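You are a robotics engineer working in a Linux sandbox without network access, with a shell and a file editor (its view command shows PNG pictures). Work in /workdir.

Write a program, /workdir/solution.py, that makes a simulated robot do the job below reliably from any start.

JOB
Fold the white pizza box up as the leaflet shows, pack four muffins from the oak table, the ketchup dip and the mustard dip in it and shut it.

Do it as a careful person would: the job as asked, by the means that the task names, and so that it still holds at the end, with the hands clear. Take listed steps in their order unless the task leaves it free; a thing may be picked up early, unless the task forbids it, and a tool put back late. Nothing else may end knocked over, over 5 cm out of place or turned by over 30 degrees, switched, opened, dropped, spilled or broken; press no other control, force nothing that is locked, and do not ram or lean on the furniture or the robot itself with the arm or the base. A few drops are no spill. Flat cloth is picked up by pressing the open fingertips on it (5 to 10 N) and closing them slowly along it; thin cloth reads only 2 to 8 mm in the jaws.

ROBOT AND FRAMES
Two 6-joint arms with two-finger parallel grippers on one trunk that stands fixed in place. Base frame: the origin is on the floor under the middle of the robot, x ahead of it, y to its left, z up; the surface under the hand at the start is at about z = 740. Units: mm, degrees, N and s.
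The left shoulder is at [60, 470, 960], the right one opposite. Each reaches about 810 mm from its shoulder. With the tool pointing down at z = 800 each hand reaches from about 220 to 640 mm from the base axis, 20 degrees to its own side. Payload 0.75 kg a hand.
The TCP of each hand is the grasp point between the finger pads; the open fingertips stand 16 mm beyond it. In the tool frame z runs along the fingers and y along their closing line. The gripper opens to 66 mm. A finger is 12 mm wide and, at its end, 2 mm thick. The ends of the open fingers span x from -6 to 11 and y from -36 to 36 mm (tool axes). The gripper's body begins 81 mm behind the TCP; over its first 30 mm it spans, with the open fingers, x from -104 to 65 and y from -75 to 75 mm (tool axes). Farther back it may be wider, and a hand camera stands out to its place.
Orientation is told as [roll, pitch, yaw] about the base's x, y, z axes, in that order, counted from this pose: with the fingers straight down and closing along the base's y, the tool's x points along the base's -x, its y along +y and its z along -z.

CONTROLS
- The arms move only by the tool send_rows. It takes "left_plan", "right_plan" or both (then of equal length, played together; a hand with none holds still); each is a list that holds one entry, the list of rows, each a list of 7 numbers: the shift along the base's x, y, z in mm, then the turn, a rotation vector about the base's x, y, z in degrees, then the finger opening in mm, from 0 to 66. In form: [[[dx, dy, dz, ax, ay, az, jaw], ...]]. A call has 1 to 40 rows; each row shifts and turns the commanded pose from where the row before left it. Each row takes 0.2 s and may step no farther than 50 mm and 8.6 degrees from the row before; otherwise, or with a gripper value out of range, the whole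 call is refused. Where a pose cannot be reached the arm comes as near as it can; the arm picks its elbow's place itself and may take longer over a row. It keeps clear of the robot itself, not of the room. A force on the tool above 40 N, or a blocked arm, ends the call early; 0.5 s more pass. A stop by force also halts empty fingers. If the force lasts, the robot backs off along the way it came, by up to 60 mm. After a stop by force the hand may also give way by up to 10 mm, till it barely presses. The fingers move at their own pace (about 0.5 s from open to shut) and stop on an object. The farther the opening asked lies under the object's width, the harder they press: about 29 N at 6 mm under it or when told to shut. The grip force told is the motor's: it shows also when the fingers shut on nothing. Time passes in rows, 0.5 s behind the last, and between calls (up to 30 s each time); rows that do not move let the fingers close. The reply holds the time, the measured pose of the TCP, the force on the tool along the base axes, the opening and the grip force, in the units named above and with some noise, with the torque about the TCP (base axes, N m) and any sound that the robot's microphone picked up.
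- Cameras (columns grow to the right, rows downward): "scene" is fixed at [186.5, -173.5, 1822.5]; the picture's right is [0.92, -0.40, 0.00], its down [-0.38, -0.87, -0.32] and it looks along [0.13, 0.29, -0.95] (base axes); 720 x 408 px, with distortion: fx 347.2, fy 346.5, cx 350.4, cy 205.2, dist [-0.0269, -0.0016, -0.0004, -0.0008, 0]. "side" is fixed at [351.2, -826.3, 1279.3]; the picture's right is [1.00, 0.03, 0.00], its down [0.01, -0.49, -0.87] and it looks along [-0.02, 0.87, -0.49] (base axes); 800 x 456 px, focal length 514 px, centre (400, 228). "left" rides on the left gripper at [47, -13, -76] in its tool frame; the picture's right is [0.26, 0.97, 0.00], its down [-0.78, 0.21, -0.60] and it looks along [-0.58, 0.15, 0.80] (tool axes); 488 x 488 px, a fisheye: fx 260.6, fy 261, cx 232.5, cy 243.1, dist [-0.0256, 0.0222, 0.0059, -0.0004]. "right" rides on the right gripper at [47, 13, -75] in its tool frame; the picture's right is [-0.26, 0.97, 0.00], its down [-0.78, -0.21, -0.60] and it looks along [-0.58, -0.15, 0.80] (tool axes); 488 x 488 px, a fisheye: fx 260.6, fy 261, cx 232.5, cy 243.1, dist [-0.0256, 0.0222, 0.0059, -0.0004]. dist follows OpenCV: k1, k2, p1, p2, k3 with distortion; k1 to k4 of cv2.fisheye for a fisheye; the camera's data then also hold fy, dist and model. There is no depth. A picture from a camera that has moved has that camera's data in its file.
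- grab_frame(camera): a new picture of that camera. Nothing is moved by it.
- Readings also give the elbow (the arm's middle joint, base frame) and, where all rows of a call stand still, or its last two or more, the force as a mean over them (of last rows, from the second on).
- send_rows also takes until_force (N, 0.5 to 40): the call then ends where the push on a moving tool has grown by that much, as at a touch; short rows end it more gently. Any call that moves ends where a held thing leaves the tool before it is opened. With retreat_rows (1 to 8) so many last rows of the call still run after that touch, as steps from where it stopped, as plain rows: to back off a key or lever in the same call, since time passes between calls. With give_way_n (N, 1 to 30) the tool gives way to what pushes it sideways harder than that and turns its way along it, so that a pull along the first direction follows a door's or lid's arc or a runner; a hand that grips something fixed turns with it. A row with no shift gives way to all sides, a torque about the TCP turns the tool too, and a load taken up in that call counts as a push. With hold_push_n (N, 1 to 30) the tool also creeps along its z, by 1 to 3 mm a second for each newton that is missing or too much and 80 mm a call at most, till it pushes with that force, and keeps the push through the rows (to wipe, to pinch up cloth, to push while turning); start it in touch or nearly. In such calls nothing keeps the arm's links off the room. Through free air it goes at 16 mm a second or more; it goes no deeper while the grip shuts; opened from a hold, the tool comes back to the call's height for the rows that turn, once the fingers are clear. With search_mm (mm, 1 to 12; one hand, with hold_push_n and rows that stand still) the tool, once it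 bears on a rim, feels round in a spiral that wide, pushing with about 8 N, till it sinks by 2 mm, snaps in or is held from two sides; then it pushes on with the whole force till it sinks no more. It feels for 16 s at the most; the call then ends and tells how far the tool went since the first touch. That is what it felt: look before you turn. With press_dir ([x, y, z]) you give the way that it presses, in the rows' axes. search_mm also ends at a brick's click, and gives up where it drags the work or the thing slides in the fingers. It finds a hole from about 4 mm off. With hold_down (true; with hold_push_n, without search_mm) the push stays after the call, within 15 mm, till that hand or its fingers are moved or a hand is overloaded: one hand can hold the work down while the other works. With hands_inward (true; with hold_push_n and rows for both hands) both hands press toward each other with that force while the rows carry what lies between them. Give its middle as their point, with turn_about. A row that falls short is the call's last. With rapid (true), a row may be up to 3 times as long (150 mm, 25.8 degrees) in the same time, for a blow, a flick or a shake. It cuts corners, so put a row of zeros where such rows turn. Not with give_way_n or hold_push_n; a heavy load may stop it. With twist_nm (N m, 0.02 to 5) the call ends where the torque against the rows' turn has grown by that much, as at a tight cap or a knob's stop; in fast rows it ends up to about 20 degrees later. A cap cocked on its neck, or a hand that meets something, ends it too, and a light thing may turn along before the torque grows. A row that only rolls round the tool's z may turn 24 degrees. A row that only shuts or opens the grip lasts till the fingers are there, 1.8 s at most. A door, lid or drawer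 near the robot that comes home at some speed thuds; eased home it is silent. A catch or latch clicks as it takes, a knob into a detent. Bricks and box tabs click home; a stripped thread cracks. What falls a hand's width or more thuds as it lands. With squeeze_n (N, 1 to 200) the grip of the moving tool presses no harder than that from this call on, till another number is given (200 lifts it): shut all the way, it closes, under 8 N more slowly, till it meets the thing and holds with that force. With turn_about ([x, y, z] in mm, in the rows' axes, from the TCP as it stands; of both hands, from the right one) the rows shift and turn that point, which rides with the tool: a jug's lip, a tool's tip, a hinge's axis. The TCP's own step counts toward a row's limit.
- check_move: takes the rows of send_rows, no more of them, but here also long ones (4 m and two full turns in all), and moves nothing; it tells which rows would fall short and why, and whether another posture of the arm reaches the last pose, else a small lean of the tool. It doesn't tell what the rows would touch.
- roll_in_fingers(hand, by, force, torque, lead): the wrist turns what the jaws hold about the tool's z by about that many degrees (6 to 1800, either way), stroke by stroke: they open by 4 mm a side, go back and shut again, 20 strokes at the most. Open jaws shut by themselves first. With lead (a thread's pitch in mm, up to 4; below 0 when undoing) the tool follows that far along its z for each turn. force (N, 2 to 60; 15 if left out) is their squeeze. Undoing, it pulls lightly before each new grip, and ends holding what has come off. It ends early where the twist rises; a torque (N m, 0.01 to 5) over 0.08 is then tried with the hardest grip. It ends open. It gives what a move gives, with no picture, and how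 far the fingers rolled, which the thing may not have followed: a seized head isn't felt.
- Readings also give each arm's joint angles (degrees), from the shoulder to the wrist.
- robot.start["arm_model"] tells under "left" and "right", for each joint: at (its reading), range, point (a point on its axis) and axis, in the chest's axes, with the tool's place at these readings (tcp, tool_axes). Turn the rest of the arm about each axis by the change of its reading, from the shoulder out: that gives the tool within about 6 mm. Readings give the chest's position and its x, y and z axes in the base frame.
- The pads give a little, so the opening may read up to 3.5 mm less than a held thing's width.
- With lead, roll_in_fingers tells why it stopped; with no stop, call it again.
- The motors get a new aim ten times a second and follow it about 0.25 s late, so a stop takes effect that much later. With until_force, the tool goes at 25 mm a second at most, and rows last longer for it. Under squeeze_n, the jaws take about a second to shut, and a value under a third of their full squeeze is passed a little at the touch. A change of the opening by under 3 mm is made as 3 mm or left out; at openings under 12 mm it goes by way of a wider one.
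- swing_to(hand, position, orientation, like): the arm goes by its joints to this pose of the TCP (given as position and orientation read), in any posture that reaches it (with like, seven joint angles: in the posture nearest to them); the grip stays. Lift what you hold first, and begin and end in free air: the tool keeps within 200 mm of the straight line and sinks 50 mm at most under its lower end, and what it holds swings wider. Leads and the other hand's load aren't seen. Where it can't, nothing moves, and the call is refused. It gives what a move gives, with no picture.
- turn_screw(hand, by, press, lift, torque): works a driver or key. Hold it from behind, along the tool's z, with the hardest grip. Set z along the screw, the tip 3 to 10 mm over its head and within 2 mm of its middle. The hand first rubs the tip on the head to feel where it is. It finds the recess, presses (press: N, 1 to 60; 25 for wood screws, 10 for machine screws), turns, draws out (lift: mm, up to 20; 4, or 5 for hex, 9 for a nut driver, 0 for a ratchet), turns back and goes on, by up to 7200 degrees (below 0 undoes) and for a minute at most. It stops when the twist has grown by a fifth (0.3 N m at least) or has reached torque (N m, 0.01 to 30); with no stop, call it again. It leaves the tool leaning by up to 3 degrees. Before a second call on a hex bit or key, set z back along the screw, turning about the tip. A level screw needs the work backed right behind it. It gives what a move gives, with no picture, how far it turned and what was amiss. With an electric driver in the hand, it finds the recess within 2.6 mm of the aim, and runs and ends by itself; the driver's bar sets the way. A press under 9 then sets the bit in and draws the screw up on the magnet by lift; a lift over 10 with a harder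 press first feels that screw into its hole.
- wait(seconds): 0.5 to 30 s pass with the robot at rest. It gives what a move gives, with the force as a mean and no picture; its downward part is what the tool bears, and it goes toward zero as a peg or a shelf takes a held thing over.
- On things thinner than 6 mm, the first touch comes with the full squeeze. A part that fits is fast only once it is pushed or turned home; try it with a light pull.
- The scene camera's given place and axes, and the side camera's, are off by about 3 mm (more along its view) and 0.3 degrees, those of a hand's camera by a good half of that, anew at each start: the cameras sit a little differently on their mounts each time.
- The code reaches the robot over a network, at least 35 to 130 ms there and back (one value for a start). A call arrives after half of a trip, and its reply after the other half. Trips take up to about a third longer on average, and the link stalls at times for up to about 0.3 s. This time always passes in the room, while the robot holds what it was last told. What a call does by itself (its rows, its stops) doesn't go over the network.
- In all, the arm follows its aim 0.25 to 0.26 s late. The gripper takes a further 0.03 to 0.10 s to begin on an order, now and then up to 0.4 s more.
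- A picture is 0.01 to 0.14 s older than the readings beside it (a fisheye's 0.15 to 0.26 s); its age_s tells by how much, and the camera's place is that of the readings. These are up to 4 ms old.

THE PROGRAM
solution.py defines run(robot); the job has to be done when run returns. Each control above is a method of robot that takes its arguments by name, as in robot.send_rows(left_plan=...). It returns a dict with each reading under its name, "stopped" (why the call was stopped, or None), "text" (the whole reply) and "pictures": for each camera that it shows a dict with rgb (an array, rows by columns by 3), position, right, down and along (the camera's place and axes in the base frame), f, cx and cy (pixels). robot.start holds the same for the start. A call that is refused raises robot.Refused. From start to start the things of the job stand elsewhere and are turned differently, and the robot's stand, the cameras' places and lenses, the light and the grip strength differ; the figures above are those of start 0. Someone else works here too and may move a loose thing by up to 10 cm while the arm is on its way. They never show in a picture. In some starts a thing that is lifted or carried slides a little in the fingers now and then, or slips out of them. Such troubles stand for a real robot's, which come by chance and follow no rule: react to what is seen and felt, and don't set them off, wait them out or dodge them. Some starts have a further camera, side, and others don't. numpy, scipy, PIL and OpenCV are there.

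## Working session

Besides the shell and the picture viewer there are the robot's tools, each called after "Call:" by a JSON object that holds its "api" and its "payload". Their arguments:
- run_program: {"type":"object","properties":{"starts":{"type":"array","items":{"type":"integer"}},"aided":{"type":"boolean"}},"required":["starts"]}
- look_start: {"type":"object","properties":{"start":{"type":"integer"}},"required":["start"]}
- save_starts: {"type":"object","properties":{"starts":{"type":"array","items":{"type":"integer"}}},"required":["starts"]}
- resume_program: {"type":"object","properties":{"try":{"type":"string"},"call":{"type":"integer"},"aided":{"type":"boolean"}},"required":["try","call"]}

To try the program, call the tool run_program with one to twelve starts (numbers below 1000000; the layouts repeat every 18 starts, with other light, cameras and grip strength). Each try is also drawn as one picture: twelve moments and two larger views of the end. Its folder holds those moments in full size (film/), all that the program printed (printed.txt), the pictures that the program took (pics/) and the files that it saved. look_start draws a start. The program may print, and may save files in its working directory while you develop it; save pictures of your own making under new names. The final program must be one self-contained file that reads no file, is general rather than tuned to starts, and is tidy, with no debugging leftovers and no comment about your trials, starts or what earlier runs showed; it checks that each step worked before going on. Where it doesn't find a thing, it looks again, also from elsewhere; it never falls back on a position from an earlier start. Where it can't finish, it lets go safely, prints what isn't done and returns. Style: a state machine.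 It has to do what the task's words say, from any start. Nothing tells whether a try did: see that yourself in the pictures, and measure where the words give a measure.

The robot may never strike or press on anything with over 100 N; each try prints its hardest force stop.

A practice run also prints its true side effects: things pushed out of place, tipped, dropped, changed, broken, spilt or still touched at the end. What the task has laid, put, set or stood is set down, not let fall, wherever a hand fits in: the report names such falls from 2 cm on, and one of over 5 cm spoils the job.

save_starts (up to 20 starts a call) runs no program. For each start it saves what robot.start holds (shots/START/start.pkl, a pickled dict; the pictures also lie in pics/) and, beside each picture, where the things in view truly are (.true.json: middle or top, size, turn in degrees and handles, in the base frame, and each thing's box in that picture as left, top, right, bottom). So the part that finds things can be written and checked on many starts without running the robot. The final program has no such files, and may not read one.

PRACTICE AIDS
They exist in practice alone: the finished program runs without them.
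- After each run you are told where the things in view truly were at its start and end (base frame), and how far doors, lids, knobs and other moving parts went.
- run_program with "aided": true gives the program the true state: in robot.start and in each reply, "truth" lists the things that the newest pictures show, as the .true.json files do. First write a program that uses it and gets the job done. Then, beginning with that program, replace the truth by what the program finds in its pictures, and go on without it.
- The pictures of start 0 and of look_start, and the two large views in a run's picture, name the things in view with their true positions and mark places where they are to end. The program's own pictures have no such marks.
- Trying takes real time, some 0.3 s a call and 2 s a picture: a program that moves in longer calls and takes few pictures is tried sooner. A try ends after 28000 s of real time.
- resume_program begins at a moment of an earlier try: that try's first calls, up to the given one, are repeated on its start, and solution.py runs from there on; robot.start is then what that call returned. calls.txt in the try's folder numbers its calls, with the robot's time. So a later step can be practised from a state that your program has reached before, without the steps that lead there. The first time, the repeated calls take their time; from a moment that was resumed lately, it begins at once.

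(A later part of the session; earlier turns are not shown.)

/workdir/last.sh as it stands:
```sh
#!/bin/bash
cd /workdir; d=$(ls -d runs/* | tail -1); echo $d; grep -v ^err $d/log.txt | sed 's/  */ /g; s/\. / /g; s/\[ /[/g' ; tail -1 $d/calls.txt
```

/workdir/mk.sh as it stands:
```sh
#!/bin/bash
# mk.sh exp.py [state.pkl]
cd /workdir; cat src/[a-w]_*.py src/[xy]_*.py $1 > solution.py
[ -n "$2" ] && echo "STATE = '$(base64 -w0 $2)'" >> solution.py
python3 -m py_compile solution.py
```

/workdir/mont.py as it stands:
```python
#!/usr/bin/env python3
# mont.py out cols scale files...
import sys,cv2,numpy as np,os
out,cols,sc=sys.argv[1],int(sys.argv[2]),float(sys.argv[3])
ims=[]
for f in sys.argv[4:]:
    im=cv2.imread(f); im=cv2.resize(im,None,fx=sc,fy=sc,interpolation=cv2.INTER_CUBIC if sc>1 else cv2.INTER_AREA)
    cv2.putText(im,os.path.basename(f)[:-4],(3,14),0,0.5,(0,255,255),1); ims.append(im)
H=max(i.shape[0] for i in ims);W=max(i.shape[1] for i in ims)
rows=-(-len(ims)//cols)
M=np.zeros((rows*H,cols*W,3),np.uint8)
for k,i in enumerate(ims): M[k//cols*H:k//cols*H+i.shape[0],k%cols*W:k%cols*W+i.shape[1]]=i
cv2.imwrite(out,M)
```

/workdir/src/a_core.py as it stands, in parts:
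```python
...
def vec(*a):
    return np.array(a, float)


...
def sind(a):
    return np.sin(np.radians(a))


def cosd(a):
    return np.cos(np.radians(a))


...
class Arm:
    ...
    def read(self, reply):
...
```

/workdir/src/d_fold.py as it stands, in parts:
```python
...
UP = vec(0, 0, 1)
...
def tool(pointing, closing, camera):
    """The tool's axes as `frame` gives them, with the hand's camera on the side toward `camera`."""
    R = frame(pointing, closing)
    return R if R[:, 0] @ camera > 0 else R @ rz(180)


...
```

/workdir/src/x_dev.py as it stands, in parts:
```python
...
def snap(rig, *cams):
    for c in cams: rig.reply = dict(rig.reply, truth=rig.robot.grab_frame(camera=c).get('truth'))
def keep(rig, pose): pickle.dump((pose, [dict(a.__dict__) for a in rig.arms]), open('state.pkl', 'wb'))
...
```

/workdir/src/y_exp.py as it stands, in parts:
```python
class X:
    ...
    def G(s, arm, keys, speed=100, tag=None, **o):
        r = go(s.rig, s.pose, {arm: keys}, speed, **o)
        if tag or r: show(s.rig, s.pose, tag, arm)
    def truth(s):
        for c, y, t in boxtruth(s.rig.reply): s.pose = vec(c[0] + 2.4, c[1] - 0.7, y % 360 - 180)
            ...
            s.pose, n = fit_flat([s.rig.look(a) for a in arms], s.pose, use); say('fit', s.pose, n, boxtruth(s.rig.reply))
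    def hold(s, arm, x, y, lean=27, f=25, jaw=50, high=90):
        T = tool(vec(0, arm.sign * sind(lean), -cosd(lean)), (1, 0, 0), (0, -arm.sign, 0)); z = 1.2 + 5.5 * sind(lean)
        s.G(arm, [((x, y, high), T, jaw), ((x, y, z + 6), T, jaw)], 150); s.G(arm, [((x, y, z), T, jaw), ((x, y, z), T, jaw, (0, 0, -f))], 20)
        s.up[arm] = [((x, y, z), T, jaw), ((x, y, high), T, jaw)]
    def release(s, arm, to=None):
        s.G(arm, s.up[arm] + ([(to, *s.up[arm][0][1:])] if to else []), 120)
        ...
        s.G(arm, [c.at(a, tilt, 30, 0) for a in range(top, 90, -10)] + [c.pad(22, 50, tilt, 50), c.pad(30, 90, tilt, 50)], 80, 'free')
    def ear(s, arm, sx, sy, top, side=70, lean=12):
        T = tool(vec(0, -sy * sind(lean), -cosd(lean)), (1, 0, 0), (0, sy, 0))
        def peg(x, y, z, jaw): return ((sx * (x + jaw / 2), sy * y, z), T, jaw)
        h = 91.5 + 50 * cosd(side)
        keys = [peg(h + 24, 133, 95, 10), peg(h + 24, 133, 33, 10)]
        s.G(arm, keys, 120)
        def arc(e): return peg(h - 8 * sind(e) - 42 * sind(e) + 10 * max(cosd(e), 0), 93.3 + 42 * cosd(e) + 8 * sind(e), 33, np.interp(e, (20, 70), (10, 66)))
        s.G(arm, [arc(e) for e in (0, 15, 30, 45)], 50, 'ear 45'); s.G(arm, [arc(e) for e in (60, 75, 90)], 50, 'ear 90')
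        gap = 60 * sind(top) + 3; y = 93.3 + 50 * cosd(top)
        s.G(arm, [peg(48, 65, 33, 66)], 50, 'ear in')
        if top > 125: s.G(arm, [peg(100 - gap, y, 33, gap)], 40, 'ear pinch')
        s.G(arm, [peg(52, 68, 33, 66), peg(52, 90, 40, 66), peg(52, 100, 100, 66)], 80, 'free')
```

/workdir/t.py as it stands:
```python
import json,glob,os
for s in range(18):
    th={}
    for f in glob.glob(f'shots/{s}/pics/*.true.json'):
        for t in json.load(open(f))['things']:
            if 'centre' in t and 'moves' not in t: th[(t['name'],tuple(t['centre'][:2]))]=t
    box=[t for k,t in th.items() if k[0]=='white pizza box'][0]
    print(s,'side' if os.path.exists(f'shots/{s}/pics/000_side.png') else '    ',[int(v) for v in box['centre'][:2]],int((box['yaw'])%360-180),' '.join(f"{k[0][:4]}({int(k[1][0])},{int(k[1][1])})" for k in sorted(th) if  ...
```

```bash
cd /workdir; cat exp.py; ./last.sh; ls runs/034_start4 runs/034_start4/film runs/034_start4/pics | head -80; python3 t.py
```

```text
def run(robot):
    x = X(robot); L, R = x.L, x.R
    x.G(L, [((125, 150, 110), tool((0, -.4, -1), (1, 0, 0), (0, 1, 0)), 50)])
    x.hold(R, -45, 30)
    x.lift(L, Crease((91.5, 40), (1, 0), 57.3, (0, 1), 27), F=17, log=True); x.truth()
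    x.over(L, Crease((91.5, 75), (1, 0), 57.3, (0, 1), 30), 145, 10)
    x.release(R, (-125, -40, 90)); x.truth()
    x.hold(L, 35, 10, high=100)
    x.lift(R, Crease((-91.5, 0), (-1, 0), 57.3, (0, -1), 20), F=17, log=True, gap=3); x.truth()
    x.over(R, Crease((-91.5, -70), (-1, 0), 57.3, (0, -1), 15), 140, 10)
    x.release(L); x.truth(); x.hold(L, 0, 130, f=12)
    snap(x.rig, 'side'); keep(x.rig, x.pose)
runs/034_start4
in {} ([-2.0, 0.0, -1.0], 0, 0)
 left aim [124.1 40 2.7] -y [96.5 42 4.3] +y [148.1 41.1 0.2] w 51.7 f 9.2 F [29.3 -4.5 11.6]
 right aim [-45 30 3.7] -y [-23.2 28.2 2.2] +y [-72.2 27.8 2.1] w 49.0 f 0.0 F [-9.6 3.3 27 ]
lifted {'left side': 38.8} ([-2.0, 0.0, -1.0], 0, 0)
 left aim [113.8 40 35.5] -y [85 41.8 40 ] +y [135.7 40.9 35.9] w 50.9 f 7.0 F [26.6 -6.5 3.2]
 right aim [-45 30 3.7] -y [-23.4 28.2 2.3] +y [-72.4 27.7 2.2] w 49.0 f 0.1 F [-10.2 -0.1 25.4]
free {'left side': 14.2} ([-2.0, 0.0, -1.0], 0, 0)
 left aim [132.1 40 26.5] -y [109.1 40.3 29.3] +y [157.5 40.4 25.2] w 48.6 f 0.2 F [-14.3 7.9 2.5]
 right aim [-45 30 3.7] -y [-23.3 28 2.1] +y [-72.3 27.5 2 ] w 49.0 f 0.0 F [7.9 13 31.9]
over {'left front ear': -1.7, 'left side': 135.6} ([-2.0, 1.0, -1.0], 0, 0)
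 left aim [40.1 75 32.6] -y [27.8 75.3 40.7] +y [58.2 75.1 35.9] w 30.8 f 1.0 F [11.7 -4.5 0.6]
free {'left front ear': -1.2, 'left side': 69.5} ([-2.0, 1.0, -1.0], 0, 0)
 left aim [97.4 75 98 ] -y [73.1 76 103.7] +y [122.9 76.2 95.4] w 50.5 f 0.0 F [-0.1 -0.5 -5.1]
in {'left side': 69.5, 'left front ear': -1.2} ([-2.0, 1.0, -1.0], 0, 0)
 right aim [-124.1 0 2.1] -y [-95.9 -2.5 3.8] +y [-147.4 -2.3 -0.7] w 51.7 f 8.2 F [-22.2 -9.9 3.4]
 left aim [35 10 3.7] -y [8.1 10.3 2.6] +y [58.3 10.2 2.7] w 50.2 f 0.0 F [19.7 -9.8 30 ]
lifted {'right side': 32.3, 'left side': 69.5, 'left front ear': -1.2} ([-2.0, 1.0, -1.0], 0, 0)
 right aim [-113.7 0 34.9] -y [-88.5 -2.8 33.9] +y [-139.2 -2.4 29.8] w 50.9 f 7.6 F [-17.1 0.8 -1.3]
 left aim [35 10 3.7] -y [8.2 10.6 2.4] +y [58 10.6 2.5] w 49.8 f 0.2 F [12.5 -7.9 26.8]
free {'right side': 11.6, 'left side': 69.5, 'left front ear': -1.2} ([-2.0, 2.0, -1.0], 0, 0)
 right aim [-132.1 0 25.9] -y [-106.6 -1.9 28.5] +y [-155 -2 24.2] w 48.6 f 0.1 F [5.7 10.7 -3.9]
 left aim [35 10 3.7] -y [7.9 10.7 2.5] +y [57.7 10.6 2.6] w 49.8 f 0.1 F [-0.9 -1.8 21.8]
over {'right back ear': -1.8, 'left side': 69.5, 'right side': 135.8, 'left front ear': -1.2, 'right front ear': -1.8} ([-2.0, 1.0, -1.0], 0, 0)
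 right aim [-42.5 -70 34.4] -y [-27.8 -70.7 39.3] +y [-57.8 -70.6 34.1] w 30.4 f 0.8 F [-8.1 -8 7.7]
free {'left side': 69.5, 'right back ear': -0.9, 'right side': 69.5, 'left front ear': -1.2, 'left back ear': -1.2} ([-2.0, 1.0, -1.0], 0, 0)
 right aim [-97.1 -70 96.7] -y [-71.2 -71.1 101.8] +y [-120.9 -71.1 92.9] w 50.5 f 0.0 F [-0.9 -1.6 -5.7]
65 146.6 s grab_frame
runs/034_start4:
calls.txt
film
film.png
log.txt
pics
printed.txt
solution.py
state.pkl

runs/034_start4/film:
00_79s.png
01_86s.png
02_91s.png
03_97s.png
04_107s.png
05_114s.png
06_114s.png
07_120s.png
08_129s.png
09_137s.png
10_145s.png
11_147s.png

runs/034_start4/pics:
051_right.json
051_right.png
087_side.json
087_side.png
0 side [354, 143] -15 ketc(370,-350) muff(282,470) muff(364,443) muff(441,409) muff(558,417) must(498,-168)
1 side [326, -14] -11 ketc(595,-409) muff(260,289) muff(348,310) muff(420,300) muff(493,322) must(434,-567)
2 side [343, 114] 35 ketc(343,-387) muff(276,454) muff(357,425) muff(529,298) muff(530,465) must(521,-446)
3 side [397, -93] -12 ketc(576,-496) muff(251,236) muff(253,158) muff(428,232) muff(563,242) must(487,-502)
4 side [400, 115] -5 ketc(380,-469) muff(330,407) muff(416,418) muff(495,370) muff(606,378) must(643,-231)
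5 side [401, -60] 2 ketc(584,-420) muff(322,257) muff(404,212) muff(407,297) muff(663,143) must(389,-519)
6 side [452, -42] 23 ketc(466,-539) muff(320,248) muff(406,318) muff(491,292) muff(605,174) must(361,-521)
7 side [427, 12] -10 ketc(508,-447) muff(313,298) muff(414,299) muff(497,316) muff(667,250) must(554,-552)
8 side [405, -1] -40 ketc(500,-440) muff(242,238) muff(349,233) muff(445,265) muff(549,245) must(482,-595)
9 side [429, 92] -4 ketc(501,-332) muff(238,367) muff(368,365) muff(442,392) muff(571,343) must(326,-380)
10 side [347, 45] 29 ketc(316,-349) muff(268,350) muff(364,424) muff(393,314) muff(618,333) must(390,-469)
11 side [459, -15] 10 ketc(300,-363) muff(301,244) muff(381,267) muff(497,273) muff(684,236) must(444,-500)
12 side [385, 121] 16 ketc(334,-292) muff(299,394) muff(393,402) muff(571,278) muff(573,392) must(317,-419)
13 side [332, 71] -21 ketc(346,-394) muff(257,330) muff(331,352) muff(426,337) muff(538,335) must(468,-444)
14 side [373, -10] 12 ketc(244,-380) muff(285,335) muff(302,253) muff(389,353) muff(585,283) must(349,-485)
15 side [422, -30] 7 ketc(619,-491) muff(367,313) muff(457,275) muff(585,175) muff(662,255) must(541,-443)
16 side [460, 38] -8 ketc(356,-483) muff(256,363) muff(265,222) muff(419,312) muff(617,272) must(440,-423)
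17 side [457, 71] 0 ketc(364,-384) muff(312,313) muff(404,383) muff(494,354) muff(704,323) must(603,-382)
```

View /workdir/start0/pics/000_side.png

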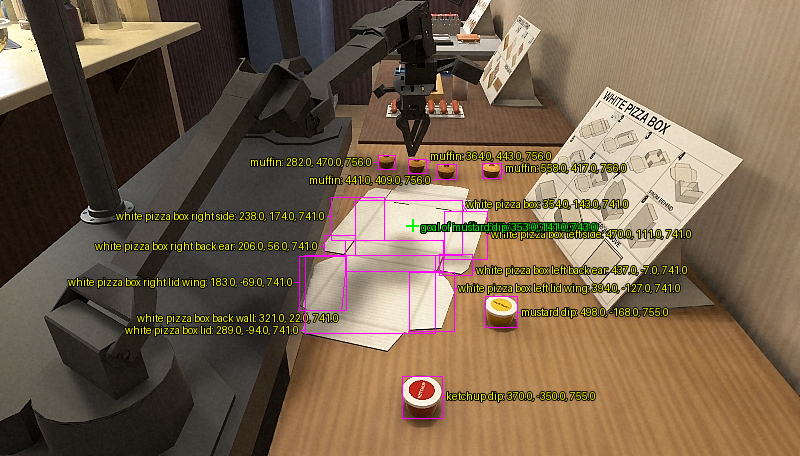

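View /workdir/runs/034_start4/pics/087_side.png

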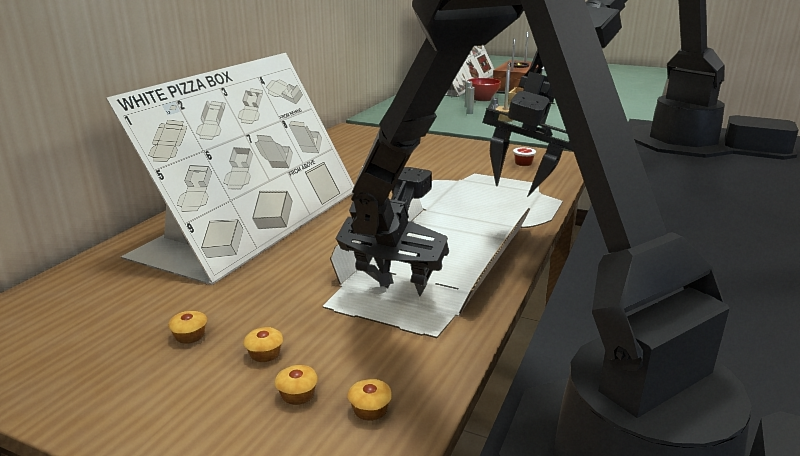

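```bash
cd /workdir; cat > exp.py <<'E'
def run(robot):
    x = X(robot); L, R = x.L, x.R
    T = tool(vec(0, -sind(27), -cosd(27)), (1, 0, 0), (0, 1, 0)); z = 1.2 + 5.5 * sind(27)
    x.up[L] = [((0, 130, z), T, 50), ((0, 130, 90), T, 50)]
    x.ear(R, -1, -1, 155); snap(x.rig, 'right')
    x.ear(R, 1, -1, 155, lean=20); snap(x.rig, 'right', 'side')
    keep(x.rig, x.pose)
E
./mk.sh exp.py runs/034_start4/state.pkl; python3 mock.py
```

```text
ok 13 calls 21 s
```

Call:
{"api": "resume_program", "payload": {"try": "034_start4", "call": 65, "aided": true}}

```text
start 4: the program ran to its end; ended at 170 s after 16 calls; force stops 0; side effects: sale box front is still touched; picture: runs/035_start4/film.png
truly, at the start (base frame, mm): white pizza box middle [400.0, 115.0, 741.0], turned 175.0 degrees; muffin middle [606.0, 378.0, 756.0], turned 129.0 degrees; white pizza box inside top [400.0, 113.0, 743.0], turned 175.0 degrees; muffin middle [495.0, 370.0, 756.0], turned 60.0 degrees; muffin middle [330.0, 407.0, 756.0], turned -29.0 degrees; muffin middle [416.0, 418.0, 756.0], turned 14.0 degrees; ketchup dip middle [380.0, -469.0, 755.0], turned 65.0 degrees; mustard dip middle [643.0, -231.0, 755.0], turned -150.0 degrees; white pizza box inner wall middle [417.0, 303.0, 741.0], turned to -0.0 degrees (shut 90.0, open 0.0); white pizza box wall top middle [414.0, 271.0, 741.0], turned to -0.0 degrees (shut 90.0, open 0.0); white pizza box front wall middle [411.0, 240.0, 741.0], turned to -0.0 degrees (shut 90.0, open 0.0); white pizza box right front ear middle [291.0, 247.0, 741.0], turned to -0.0 degrees (shut 90.0, open 0.0); white pizza box right back ear middle [270.0, 3.0, 741.0], turned to 0.0 degrees (shut 90.0, open 0.0); white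 pizza box right lid wing middle [270.0, -124.0, 741.0], turned to 0.0 degrees (shut 90.0, open 0.0); white pizza box left front ear middle [530.0, 227.0, 741.0], turned to -0.0 degrees (shut 90.0, open 0.0); white pizza box back wall middle [389.0, -10.0, 741.0], turned to -0.0 degrees (shut 90.0, open 0.0)
truly, at the end (base frame, mm): white pizza box middle [402.0, 37.0, 742.0], turned -179.0 degrees; muffin middle [606.0, 378.0, 756.0], turned 129.0 degrees; white pizza box inside top [402.0, 35.0, 743.0], turned -179.0 degrees; muffin middle [495.0, 370.0, 756.0], turned 60.0 degrees; muffin middle [330.0, 407.0, 756.0], turned -29.0 degrees; muffin middle [416.0, 418.0, 756.0], turned 14.0 degrees; ketchup dip middle [380.0, -469.0, 755.0], turned 65.0 degrees; mustard dip middle [643.0, -231.0, 755.0], turned -150.0 degrees; white pizza box front wall middle [400.0, 162.0, 741.0], turned to 0.0 degrees (shut 90.0, open 0.0); white pizza box wall top middle [399.0, 194.0, 741.0], turned to 1.1 degrees (shut 90.0, open 0.0); white pizza box inner wall middle [398.0, 225.0, 742.0], turned to -0.0 degrees (shut 90.0, open 0.0); white pizza box left back ear middle [485.0, -73.0, 776.0], turned to 50.9 degrees (shut 90.0, open 0.0); white pizza box right front ear middle [300.0, 157.0, 769.0], turned to -0.9 degrees (shut 90.0, open 0.0); white pizza box left front ear middle [502.0, 162.0, 768.0], turned to -1.1 degrees (shut 90.0, open 0.0); white pizza box back wall middle [405.0, -88.0, 742.0], turned to -0.2 degrees (shut 90.0, open 0.0); white pizza box left side middle [504.0, 39.0, 769.0], turned to 69.7 degrees (shut 90.0, open 0.0)
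truly, parts that move: white pizza box inner wall turns from 90 (shut) to 0 (open) degrees: -0 at the start, -0 to -0 on the way, -0 at the end; white pizza box wall top turns from 90 (shut) to 0 (open) degrees: -0 at the start, -0 to 1.1 on the way, 1.1 at the end; white pizza box front wall turns from 90 (shut) to 0 (open) degrees: -0 at the start, -0.1 to 1.6 on the way, 0 at the end; white pizza box right front ear turns from 90 (shut) to 0 (open) degrees: -0 at the start, -3.4 to 0.1 on the way, -0.9 at the end; white pizza box right back ear turns from 90 (shut) to 0 (open) degrees: 0 at the start, -2.2 to 16.6 on the way, 1.5 at the end; white pizza box right lid wing turns from 90 (shut) to 0 (open) degrees: 0 at the start, 0 to 0.3 on the way, 0.3 at the end; white pizza box left front ear turns from 90 (shut) to 0 (open) degrees: -0 at the start, -1.7 to 0.1 on the way, -1.1 at the end; white pizza box back wall turns from 90 (shut) to 0 (open) degrees: -0 at the start, -7.3 to 0.1 on the way, -0.2 at the end
```

```bash
cd /workdir; ./last.sh; ls runs/035_start4/pics
```

```text
runs/035_start4
ear 45 {'right back ear': 16.6, 'right front ear': -0.9, 'left front ear': -1.2, 'back wall': -2.9} ([-2.0, 1.0, 1.0], 0, 1)
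 right aim [-99.3 -128.7 33 ] -y [-80.4 -132.1 32.8] +y [-117.6 -132.1 32.9] w 37.2 f 0.1 F [-7.5 -12.4 4.7]
ear 90 {'front wall': 1.6, 'wall top': 1.1, 'right back ear': 12.1, 'right front ear': -1.8, 'left front ear': -1.1, 'right side': 126.3, 'back wall': -7.3} ([4.0, 4.0, 2.0], 2, 2)
 right aim [-91.6 -101.3 33 ] -y [-64 -105.8 31.9] +y [-129.4 -105.3 32.7] w 65.4 f 0.0 F [-9.7 -14.5 6.7]
ear in {'wall top': 1.1, 'right back ear': -2.2, 'right front ear': -3.4, 'right side': 137.5, 'left front ear': -1.1} ([4.0, 4.0, -1.0], 2, 0)
 right aim [-81 -65 33.] -y [-51.9 -67.3 32.7] +y [-117.3 -66.8 33.3] w 65.4 f 0.0 F [-9.6 -14.7 5.5]
ear pinch {'wall top': 1.1, 'right side': 114.1, 'right back ear': 1.5, 'right front ear': -1.0, 'left front ear': -1.1} ([4.0, 4.0, -1.0], 2, 0)
 right aim [-85.8 -48 33 ] -y [-73.1 -50.4 32.6] +y [-100.8 -50.3 32.7] w 27.7 f 0.0 F [-7.9 -10.8 3.3]
free {'wall top': 1.1, 'right back ear': 1.5, 'right front ear': -1.0, 'left front ear': -1.1, 'right side': 73.9} ([6.0, 3.0, -1.0], 2, 0)
 right aim [-85 -100 100.] -y [-50.9 -101.6 99.1] +y [-117 -101.8 99 ] w 66.1 f 0.1 F [-1.5 -0.3 -4.5]
ear 45 {'wall top': 1.1, 'left back ear': 37.1, 'left front ear': -1.1, 'right front ear': -0.9} ([6.0, 3.0, -1.0], 2, 0)
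 right aim [99.3 -128.7 33 ] -y [120 -132 36.1] +y [82.4 -132.1 35.9] w 37.6 f 0.0 F [11.6 5.4 -2.9]
ear 90 {'left back ear': 82.1, 'wall top': 1.1, 'left front ear': -1.1, 'right front ear': -0.9, 'left side': 87.1} ([6.0, 3.0, -1.0], 2, 0)
 right aim [91.6 -101.3 33 ] -y [125.2 -103.9 32.7] +y [59.5 -103.8 32.6] w 65.7 f 0.0 F [-11.4 -10.2 2.3]
ear in {'wall top': 1.1, 'left back ear': 53.8, 'left side': 76.7, 'left front ear': -1.1, 'right front ear': -0.9} ([6.0, 3.0, 0.0], 2, 0)
 right aim [81 -65 33.] -y [114.7 -68.9 32.3] +y [48.6 -68.9 32.2] w 66.1 f 0.1 F [-10.3 -10.9 1.7]
ear pinch {'wall top': 1.1, 'left back ear': 51.0, 'left side': 88.8, 'left front ear': -1.1, 'right front ear': -0.9} ([6.0, 3.0, 0.0], 2, 0)
 right aim [85.8 -48 33 ] -y [104 -53.3 32.5] +y [75.1 -53.1 32.5] w 28.9 f 0.7 F [-11.3 -12.8 2 ]
free {'wall top': 1.1, 'left back ear': 50.9, 'right front ear': -0.9, 'left front ear': -1.1, 'left side': 69.7} ([5.0, 3.0, 0.0], 2, 0)
 right aim [85 -100 100.] -y [118.6 -100 101.2] +y [52.9 -100 101.1] w 65.7 f 0.0 F [2.9 3.1 -3 ]
81 169.6 s grab_frame
088_side.json
088_side.png
097_right.json
097_right.png
105_right.json
105_right.png
106_side.json
106_side.png
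```

```bash
cd /workdir
python3 - <<'E'
s=open('src/y_exp.py').read()
s=s[:s.index('    def ear(')]+'''    def ear(s, arm, sx, sy, top, back, lean=(0, 0), r=43, z=35):
        def key(e, jaw, z=z, off=0):
            u = vec(-sx * sind(e), sy * cosd(e), 0); n = vec(sx * cosd(e), sy * sind(e), 0)
            d = vec(*lean, -1); d = d - (d @ n) * n
            return (vec(sx * 91.5, sy * 93.3, z) + r * u + off * n, tool(d, n, u), jaw)
        s.G(arm, [key(0, 60, 95, 10), key(0, 60, z, 10)], 120)
        s.G(arm, [key(0, 20, z, 2), key(0, 6), key(0, 0), key(0, 0), key(0, 0)], 50, 'grip')
        s.G(arm, [key(e, 0) for e in range(10, 91, 10)], 80, 'ear 90')
        s.G(arm, [key(e, 0) for e in (*range(100, top, 10), top, top)], 80, 'ear top')
        s.G(arm, [key(e, 0) for e in (*range(top, back, -10), back)] + [key(back, 15), key(back, 30), key(back, 30, 95)], 80, 'free')
'''
open('src/y_exp.py','w').write(s)
E
cat > exp.py <<'E'
def run(robot):
    x = X(robot); L, R = x.L, x.R
    T = tool(vec(0, -sind(27), -cosd(27)), (1, 0, 0), (0, 1, 0)); z = 1.2 + 5.5 * sind(27)
    x.up[L] = [((0, 130, z), T, 50), ((0, 130, 90), T, 50)]
    x.G(L, [((0, 130, z), T, 50, (0, 0, -25))])
    x.ear(R, -1, -1, 155, 90); snap(x.rig, 'right'); x.truth()
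    x.ear(R, 1, -1, 155, 90, lean=(0.1, 0.2)); snap(x.rig, 'right', 'side')
    keep(x.rig, x.pose)
E
./mk.sh exp.py runs/034_start4/state.pkl; python3 mock.py
```

```text
Traceback (most recent call last):
  File "/workdir/mock.py", line 55, in <module>
    G['run'](M); print('ok', M.n, 'calls', round(M.t), 's')
    ~~~~~~~~^^^
  File "solution.py", line 702, in run
    x.ear(R, -1, -1, 155, 90); snap(x.rig, 'right'); x.truth()
    ~~~~~^^^^^^^^^^^^^^^^^^^^
  File "solution.py", line 695, in ear
    s.G(arm, [key(e, 0) for e in (*range(100, top, 10), top, top)], 80, 'ear top')
    ~~~^^^^^^^^^^^^^^^^^^^^^^^^^^^^^^^^^^^^^^^^^^^^^^^^^^^^^^^^^^^^^^^^^^^^^^^^^^^
  File "solution.py", line 660, in G
    r = go(s.rig, s.pose, {arm: keys}, speed, **o)
  File "solution.py", line 655, in go
    return rig.move({a: [(place(pose, k[0]), B @ k[1], k[2], B @ (k[3] if len(k) > 3 else np.zeros(3))) for k in ks] for a, ks in paths.items()}, speed, **o)
           ~~~~~~~~^^^^^^^^^^^^^^^^^^^^^^^^^^^^^^^^^^^^^^^^^^^^^^^^^^^^^^^^^^^^^^^^^^^^^^^^^^^^^^^^^^^^^^^^^^^^^^^^^^^^^^^^^^^^^^^^^^^^^^^^^^^^^^^^^^^^^^^^^^
  File "solution.py", line 526, in move
    raise Failed(f"the {arm.name} hand cannot reach {np.round(p)}")
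Failed: the right hand cannot reach [326. -21. 778.]
```

```bash
cd /workdir; sed -i 's/tool(d, n, u), jaw/tool(d, n, sx * u), jaw/' src/y_exp.py; ./mk.sh exp.py runs/034_start4/state.pkl; python3 mock.py
```

```text
ok 12 calls 42 s
```

Call:
{"api": "resume_program", "payload": {"try": "034_start4", "call": 65, "aided": true}}

```text
start 4: the program ran to its end; ended at 192 s after 15 calls; force stops 0; side effects: sale box front is still touched; picture: runs/036_start4/film.png
truly, at the start (base frame, mm): white pizza box middle [400.0, 115.0, 741.0], turned 175.0 degrees; muffin middle [606.0, 378.0, 756.0], turned 129.0 degrees; white pizza box inside top [400.0, 113.0, 743.0], turned 175.0 degrees; muffin middle [495.0, 370.0, 756.0], turned 60.0 degrees; muffin middle [330.0, 407.0, 756.0], turned -29.0 degrees; muffin middle [416.0, 418.0, 756.0], turned 14.0 degrees; ketchup dip middle [380.0, -469.0, 755.0], turned 65.0 degrees; mustard dip middle [643.0, -231.0, 755.0], turned -150.0 degrees; white pizza box inner wall middle [417.0, 303.0, 741.0], turned to -0.0 degrees (shut 90.0, open 0.0); white pizza box wall top middle [414.0, 271.0, 741.0], turned to -0.0 degrees (shut 90.0, open 0.0); white pizza box front wall middle [411.0, 240.0, 741.0], turned to -0.0 degrees (shut 90.0, open 0.0); white pizza box right front ear middle [291.0, 247.0, 741.0], turned to -0.0 degrees (shut 90.0, open 0.0); white pizza box right back ear middle [270.0, 3.0, 741.0], turned to 0.0 degrees (shut 90.0, open 0.0); white pizza box right lid wing middle [270.0, -124.0, 741.0], turned to 0.0 degrees (shut 90.0, open 0.0); white pizza box left front ear middle [530.0, 227.0, 741.0], turned to -0.0 degrees (shut 90.0, open 0.0); white pizza box back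 wall middle [389.0, -10.0, 741.0], turned to -0.0 degrees (shut 90.0, open 0.0)
truly, at the end (base frame, mm): white pizza box middle [395.0, 35.0, 742.0], turned 179.0 degrees; muffin middle [606.0, 378.0, 756.0], turned 129.0 degrees; white pizza box inside top [394.0, 33.0, 743.0], turned 179.0 degrees; muffin middle [495.0, 370.0, 756.0], turned 60.0 degrees; muffin middle [330.0, 407.0, 756.0], turned -29.0 degrees; muffin middle [416.0, 418.0, 756.0], turned 14.0 degrees; ketchup dip middle [380.0, -469.0, 755.0], turned 65.0 degrees; mustard dip middle [643.0, -231.0, 755.0], turned -150.0 degrees; white pizza box front wall middle [397.0, 160.0, 741.0], turned to 0.1 degrees (shut 90.0, open 0.0); white pizza box wall top middle [397.0, 192.0, 741.0], turned to 0.9 degrees (shut 90.0, open 0.0); white pizza box inner wall middle [398.0, 223.0, 742.0], turned to -0.0 degrees (shut 90.0, open 0.0); white pizza box left back ear middle [467.0, -65.0, 779.0], turned to 79.5 degrees (shut 90.0, open 0.0); white pizza box right front ear middle [295.0, 159.0, 768.0], turned to -0.9 degrees (shut 90.0, open 0.0); white pizza box left front ear middle [498.0, 156.0, 768.0], turned to -1.1 degrees (shut 90.0, open 0.0); white pizza box back wall middle [392.0, -90.0, 742.0], turned to -0.3 degrees (shut 90.0, open 0.0); white pizza box left side middle [496.0, 33.0, 769.0], turned to 69.8 degrees (shut 90.0, open 0.0)
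truly, parts that move: white pizza box inner wall turns from 90 (shut) to 0 (open) degrees: -0 at the start, -0 to -0 on the way, -0 at the end; white pizza box wall top turns from 90 (shut) to 0 (open) degrees: -0 at the start, -0 to 0.9 on the way, 0.9 at the end; white pizza box front wall turns from 90 (shut) to 0 (open) degrees: -0 at the start, -0.1 to 0.3 on the way, 0.1 at the end; white pizza box right front ear turns from 90 (shut) to 0 (open) degrees: -0 at the start, -0.9 to -0 on the way, -0.9 at the end; white pizza box right back ear turns from 90 (shut) to 0 (open) degrees: 0 at the start, -0.9 to 154.2 on the way, 80.4 at the end; white pizza box right lid wing turns from 90 (shut) to 0 (open) degrees: 0 at the start, 0 to 0.3 on the way, 0.3 at the end; white pizza box left front ear turns from 90 (shut) to 0 (open) degrees: -0 at the start, -1.2 to -0 on the way, -1.1 at the end; white pizza box back wall turns from 90 (shut) to 0 (open) degrees: -0 at the start, -0.7 to -0 on the way, -0.3 at the end
```

```bash
cd /workdir; ./last.sh; ls runs/036_start4/pics
```

```text
runs/036_start4
grip {'wall top': 0.9, 'right front ear': -0.9, 'left front ear': -1.1} ([-2.0, 1.0, -1.0], 0, 0)
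 right aim [-91.5 -136.3 35 ] -y [-93.1 -138.8 34.4] +y [-91.2 -138.8 34.4] w 1.9 f 33.2 F [-4.7 -6.4 4 ]
ear 90 {'wall top': 0.9, 'right back ear': 88.1, 'right front ear': -0.9, 'left front ear': -1.1, 'right side': 89.6} ([-2.0, 1.0, 0.0], 0, 0)
 right aim [-48.5 -93.3 35 ] -y [-46.5 -95.2 34.9] +y [-46.4 -93.3 34.9] w 1.9 f 32.5 F [-3.7 -6 0.2]
ear top {'wall top': 0.9, 'right back ear': 154.2, 'right side': 87.1, 'right front ear': -0.9, 'left front ear': -1.1} ([-2.0, 1.0, 0.0], 0, 0)
 right aim [-73.3 -54.3 35 ] -y [-73.1 -51.5 35.8] +y [-75.2 -50.5 35.8] w 2.3 f 33.0 F [-3.3 -2.1 -3.5]
free {'wall top': 0.9, 'right back ear': 80.4, 'right front ear': -0.9, 'left front ear': -1.1, 'right side': 69.7} ([-3.0, 1.0, 0.0], 0, 0)
 right aim [-48.5 -93.3 95 ] -y [-48.4 -110.5 95 ] +y [-48.3 -80.5 95.2] w 30.0 f 0.1 F [-1 0.5 -4.8]
grip {'wall top': 0.9, 'left front ear': -1.1, 'right front ear': -0.9} ([-1.0, 1.0, 0.0], 0, 0)
 right aim [91.5 -136.3 35 ] -y [93.8 -140.7 34 ] +y [91.9 -140.7 34 ] w 1.9 f 32.6 F [12.7 6.8 -4 ]
ear 90 {'left back ear': 88.8, 'wall top': 0.9, 'left front ear': -1.1, 'right front ear': -0.9, 'left side': 84.0} ([-1.0, 1.0, -1.0], 0, 0)
 right aim [48.5 -93.3 35 ] -y [47.6 -94.2 37.3] +y [47.6 -92.3 37.3] w 1.9 f 32.6 F [-8.4 -9.5 3.4]
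ear top {'left back ear': 152.3, 'wall top': 0.9, 'left side': 88.1, 'left front ear': -1.1, 'right front ear': -0.9} ([-3.0, -0.0, -1.0], 0, 0)
 right aim [73.3 -54.3 35 ] -y [67.1 -49.1 34.4] +y [68.8 -48.3 34.4] w 1.9 f 32.7 F [-14.6 -8.4 -1.4]
free {'wall top': 0.9, 'left back ear': 79.5, 'right front ear': -0.9, 'left front ear': -1.1, 'left side': 69.8} ([-1.0, 1.0, 0.0], 0, 0)
 right aim [48.5 -93.3 95 ] -y [47.4 -108 96.5] +y [47.2 -78 96.7] w 30.0 f 0.1 F [-0.6 -1.3 -5.6]
80 191.4 s grab_frame
089_side.json
089_side.png
099_right.json
099_right.png
107_right.json
107_right.png
108_side.json
108_side.png
```

```bash
cd /workdir
python3 - <<'E'
s=open('src/y_exp.py').read()
s=s.replace("def hold(s, arm, x, y, lean=27, f=25, jaw=50, high=90):","def hold(s, arm, x, y, lean=27, f=25, jaw=50, high=90, cam=1):").replace("(1, 0, 0), (0, -arm.sign, 0)); z","(1, 0, 0), (0, -arm.sign * cam, 0)); z")
s+='''    def chain(s, arm, sy, y, z, tilt, jaw, fy=0, fz=0, x=0, cam=-1):
        out = vec(0, sy, 0); n = out * cosd(tilt) - UP * sind(tilt)
        T = tool(-out * sind(tilt) - UP * cosd(tilt), n, (cam, 0, 0))
        return (vec(x, sy * y, z + 1) - n * jaw / 2, T, jaw, fz * UP - fy * out)
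'''
open('src/y_exp.py','w').write(s)
E
cat > exp.py <<'E'
def run(robot):
    x = X(robot); L, R = x.L, x.R
    T = tool(vec(0, -sind(27), -cosd(27)), (1, 0, 0), (0, 1, 0)); z = 1.2 + 5.5 * sind(27)
    x.up[L] = [((0, 130, z), T, 50), ((0, 130, 100), T, 50)]
    x.release(L); x.truth()
    x.hold(R, 0, -175, high=100, jaw=60)
    x.ear(L, -1, 1, 145, 80); x.truth()
    x.ear(L, 1, 1, 145, 80, lean=(0.1, 0)); x.truth()
    x.G(L, [x.chain(L, 1, 225, 100, 5, 60)])
    x.release(R); x.hold(R, 0, -30, lean=35, jaw=30, high=100)
    snap(x.rig, 'side', 'left', 'scene')
    keep(x.rig, x.pose)
E
./mk.sh exp.py runs/036_start4/state.pkl; python3 mock.py
```

```text
ok 18 calls 61 s
```

Call:
{"api": "resume_program", "payload": {"try": "036_start4", "call": 80, "aided": true}}

```text
start 4: the program ran to its end; ended at 257 s after 21 calls; force stops 0; side effects: sale box is still touched; picture: runs/037_start4/film.png
truly, at the start (base frame, mm): white pizza box middle [400.0, 115.0, 741.0], turned 175.0 degrees; muffin middle [606.0, 378.0, 756.0], turned 129.0 degrees; white pizza box inside top [400.0, 113.0, 743.0], turned 175.0 degrees; muffin middle [495.0, 370.0, 756.0], turned 60.0 degrees; muffin middle [330.0, 407.0, 756.0], turned -29.0 degrees; muffin middle [416.0, 418.0, 756.0], turned 14.0 degrees; ketchup dip middle [380.0, -469.0, 755.0], turned 65.0 degrees; mustard dip middle [643.0, -231.0, 755.0], turned -150.0 degrees; white pizza box inner wall middle [417.0, 303.0, 741.0], turned to -0.0 degrees (shut 90.0, open 0.0); white pizza box wall top middle [414.0, 271.0, 741.0], turned to -0.0 degrees (shut 90.0, open 0.0); white pizza box front wall middle [411.0, 240.0, 741.0], turned to -0.0 degrees (shut 90.0, open 0.0);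 white pizza box right front ear middle [291.0, 247.0, 741.0], turned to -0.0 degrees (shut 90.0, open 0.0); white pizza box right back ear middle [270.0, 3.0, 741.0], turned to 0.0 degrees (shut 90.0, open 0.0); white pizza box right lid wing middle [270.0, -124.0, 741.0], turned to 0.0 degrees (shut 90.0, open 0.0); white pizza box left front ear middle [530.0, 227.0, 741.0], turned to -0.0 degrees (shut 90.0, open 0.0); white pizza box back wall middle [389.0, -10.0, 741.0], turned to -0.0 degrees (shut 90.0, open 0.0)
truly, at the end (base frame, mm): white pizza box middle [395.0, 34.0, 741.0], turned 179.0 degrees; muffin middle [606.0, 378.0, 756.0], turned 129.0 degrees; white pizza box inside top [395.0, 32.0, 743.0], turned 179.0 degrees; muffin middle [495.0, 370.0, 756.0], turned 60.0 degrees; muffin middle [330.0, 407.0, 756.0], turned -29.0 degrees; muffin middle [416.0, 418.0, 756.0], turned 14.0 degrees; ketchup dip middle [380.0, -469.0, 755.0], turned 65.0 degrees; mustard dip middle [643.0, -231.0, 755.0], turned -150.0 degrees; white pizza box back wall middle [392.0, -92.0, 741.0], turned to 0.1 degrees (shut 90.0, open 0.0); white pizza box left back ear middle [467.0, -67.0, 778.0], turned to 79.4 degrees (shut 90.0, open 0.0); white pizza box right back ear middle [319.0, -63.0, 778.0], turned to 80.2 degrees (shut 90.0, open 0.0); white pizza box left side middle [496.0, 31.0, 768.0], turned to 69.9 degrees (shut 90.0, open 0.0); white pizza box right side middle [294.0, 36.0, 768.0], turned to 69.8 degrees (shut 90.0, open 0.0); white pizza box inner wall middle [399.0, 222.0, 742.0], turned to -0.0 degrees (shut 90.0, open 0.0); white pizza box wall top middle [399.0, 191.0, 742.0], turned to 0.8 degrees (shut 90.0, open 0.0); white pizza box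 front wall middle [398.0, 159.0, 742.0], turned to 0.1 degrees (shut 90.0, open 0.0)
truly, parts that move: white pizza box inner wall turns from 90 (shut) to 0 (open) degrees: -0 at the start, -0 to -0 on the way, -0 at the end; white pizza box wall top turns from 90 (shut) to 0 (open) degrees: -0 at the start, -0 to 0.9 on the way, 0.8 at the end; white pizza box front wall turns from 90 (shut) to 0 (open) degrees: -0 at the start, -0.6 to 0.3 on the way, 0.1 at the end; white pizza box right front ear turns from 90 (shut) to 0 (open) degrees: -0 at the start, -0.9 to 144.6 on the way, 75.2 at the end; white pizza box right back ear turns from 90 (shut) to 0 (open) degrees: 0 at the start, -0.9 to 154.2 on the way, 80.2 at the end; white pizza box right lid wing turns from 90 (shut) to 0 (open) degrees: 0 at the start, 0 to 0.3 on the way, 0.3 at the end; white pizza box left front ear turns from 90 (shut) to 0 (open) degrees: -0 at the start, -1.2 to 144.2 on the way, 75.2 at the end; white pizza box back wall turns from 90 (shut) to 0 (open) degrees: -0 at the start, -2.1 to 0.2 on the way, 0.1 at the end
```

```bash
cd /workdir; ./last.sh | grep -v aim; ls runs/037_start4/pics
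```

```text
runs/037_start4
grip {'right front ear': 0.9, 'right back ear': 80.3, 'wall top': 0.9, 'left back ear': 79.5} ([-2.0, 1.0, 0.0], 0, 0)
ear 90 {'right front ear': 89.6, 'wall top': 0.9, 'right back ear': 80.3, 'right side': 90.3, 'left back ear': 79.5} ([-2.0, -0.0, 0.0], 0, 0)
ear top {'right front ear': 144.6, 'right side': 90.5, 'right back ear': 80.3, 'left back ear': 79.5} ([-2.0, -0.0, 0.0], 0, 0)
free {'right front ear': 75.2, 'left back ear': 79.5, 'right back ear': 80.3} ([-2.0, -0.0, 0.0], 0, 0)
grip {'left back ear': 79.5, 'wall top': 0.9, 'right back ear': 80.3} ([-2.0, 1.0, 1.0], 0, 0)
ear 90 {'left front ear': 89.6, 'back wall': -0.9, 'lid': 1.4, 'wall top': 0.9, 'left back ear': 79.4, 'left side': 91.9, 'right back ear': 80.3} ([-2.0, 1.0, 2.0], 0, 0)
ear top {'left front ear': 144.2, 'back wall': -2.1, 'left side': 89.1, 'lid': 2.3, 'left back ear': 79.4, 'right back ear': 80.3, 'wall top': 0.9} ([-2.0, 1.0, 2.0], 0, 0)
free {'left front ear': 75.2, 'left back ear': 79.4, 'right back ear': 80.3} ([-2.0, 1.0, 0.0], 0, 0)
101 256.6 s grab_frame
109_side.json
109_side.png
133_side.json
133_side.png
134_left.json
134_left.png
135_scene.json
135_scene.png
```

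```bash
cd /workdir; python3 mont.py tmp/m.png 2 1 runs/037_start4/pics/133_side.png runs/037_start4/pics/134_left.png
```

```text
(no output)
```

View /workdir/tmp/m.png

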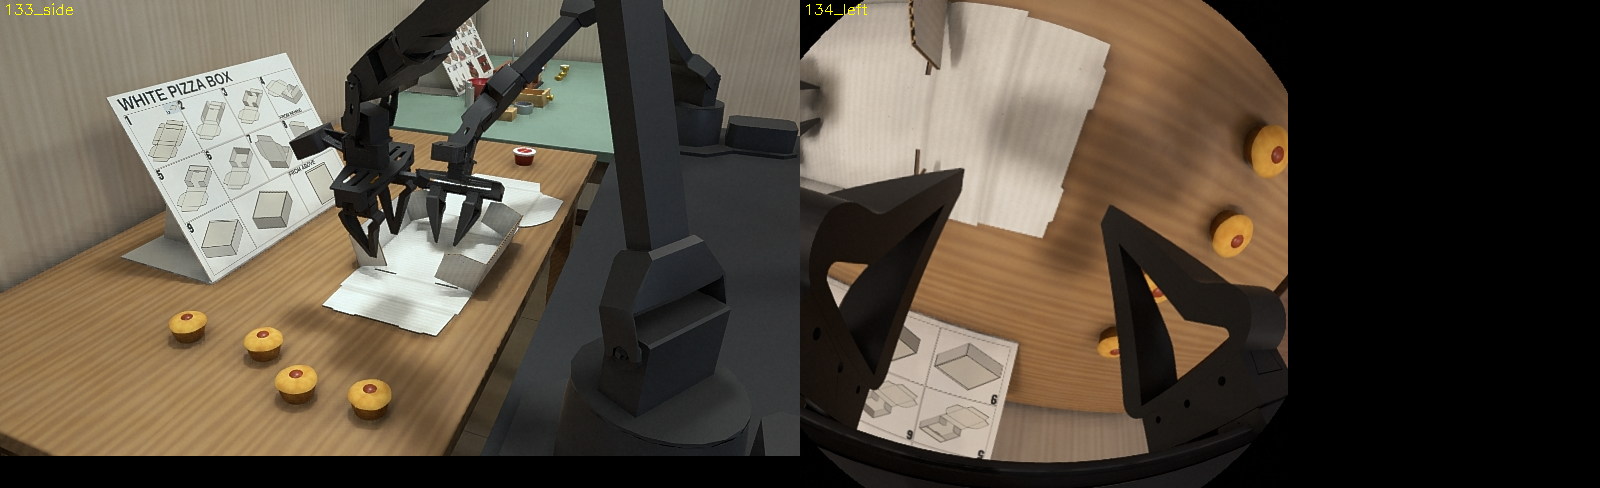

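```bash
cd /workdir; cat > exp.py <<'E'
def run(robot):
    x = X(robot); L, R = x.L, x.R; x.truth()
    c = lambda *a, **k: x.chain(L, 1, *a, **k)
    x.G(L, [c(223, 4, 5, 60)], 100)
    x.G(L, [c(223, -3, 5, 60), c(223, -3, 5, 60, 0, -4)], 15)
    F = 10; d = 119.3
    x.G(L, [c(216, -3, 5, 60, 3, -4), c(216, -3, 5, 60, F, -5)], 15, 'in')
    x.G(L, [c(96.6 + d * cosd(a), d * sind(a) - 3, 5, 60, F, min(2 * a - 3, 1) - F * sind(a)) for a in (0.5, 1, 2, 3, 5, 7, 9, 12, 15, 18)], 30, 'lifted')
    x.G(L, [c(205, 38, 20, 66, 4), c(195, 40, 35, 66, 2), c(180, 40, 40, 66, 1)], 40, 'ramp'); snap(x.rig, 'side')
    x.G(L, [c(160, 40, 40, 66, 1), c(140, 42, 35, 66, 1)], 40, 'under'); snap(x.rig, 'side')
    x.G(L, [c(120, 45, 25, 66, 2), c(105, 45, 12, 66, 3)], 40, 'near')
    x.G(L, [c(98, 45, 5, 66, 3)], 40, 'up'); snap(x.rig, 'side')
    keep(x.rig, x.pose)
E
./mk.sh exp.py runs/037_start4/state.pkl; python3 mock.py
```

```text
call 7 line [536, 655, 660] {'hands': np.float64(22.2)}
call 8 line [536, 655, 660] {'hands': np.float64(3.0)}
ok 9 calls 18 s
```

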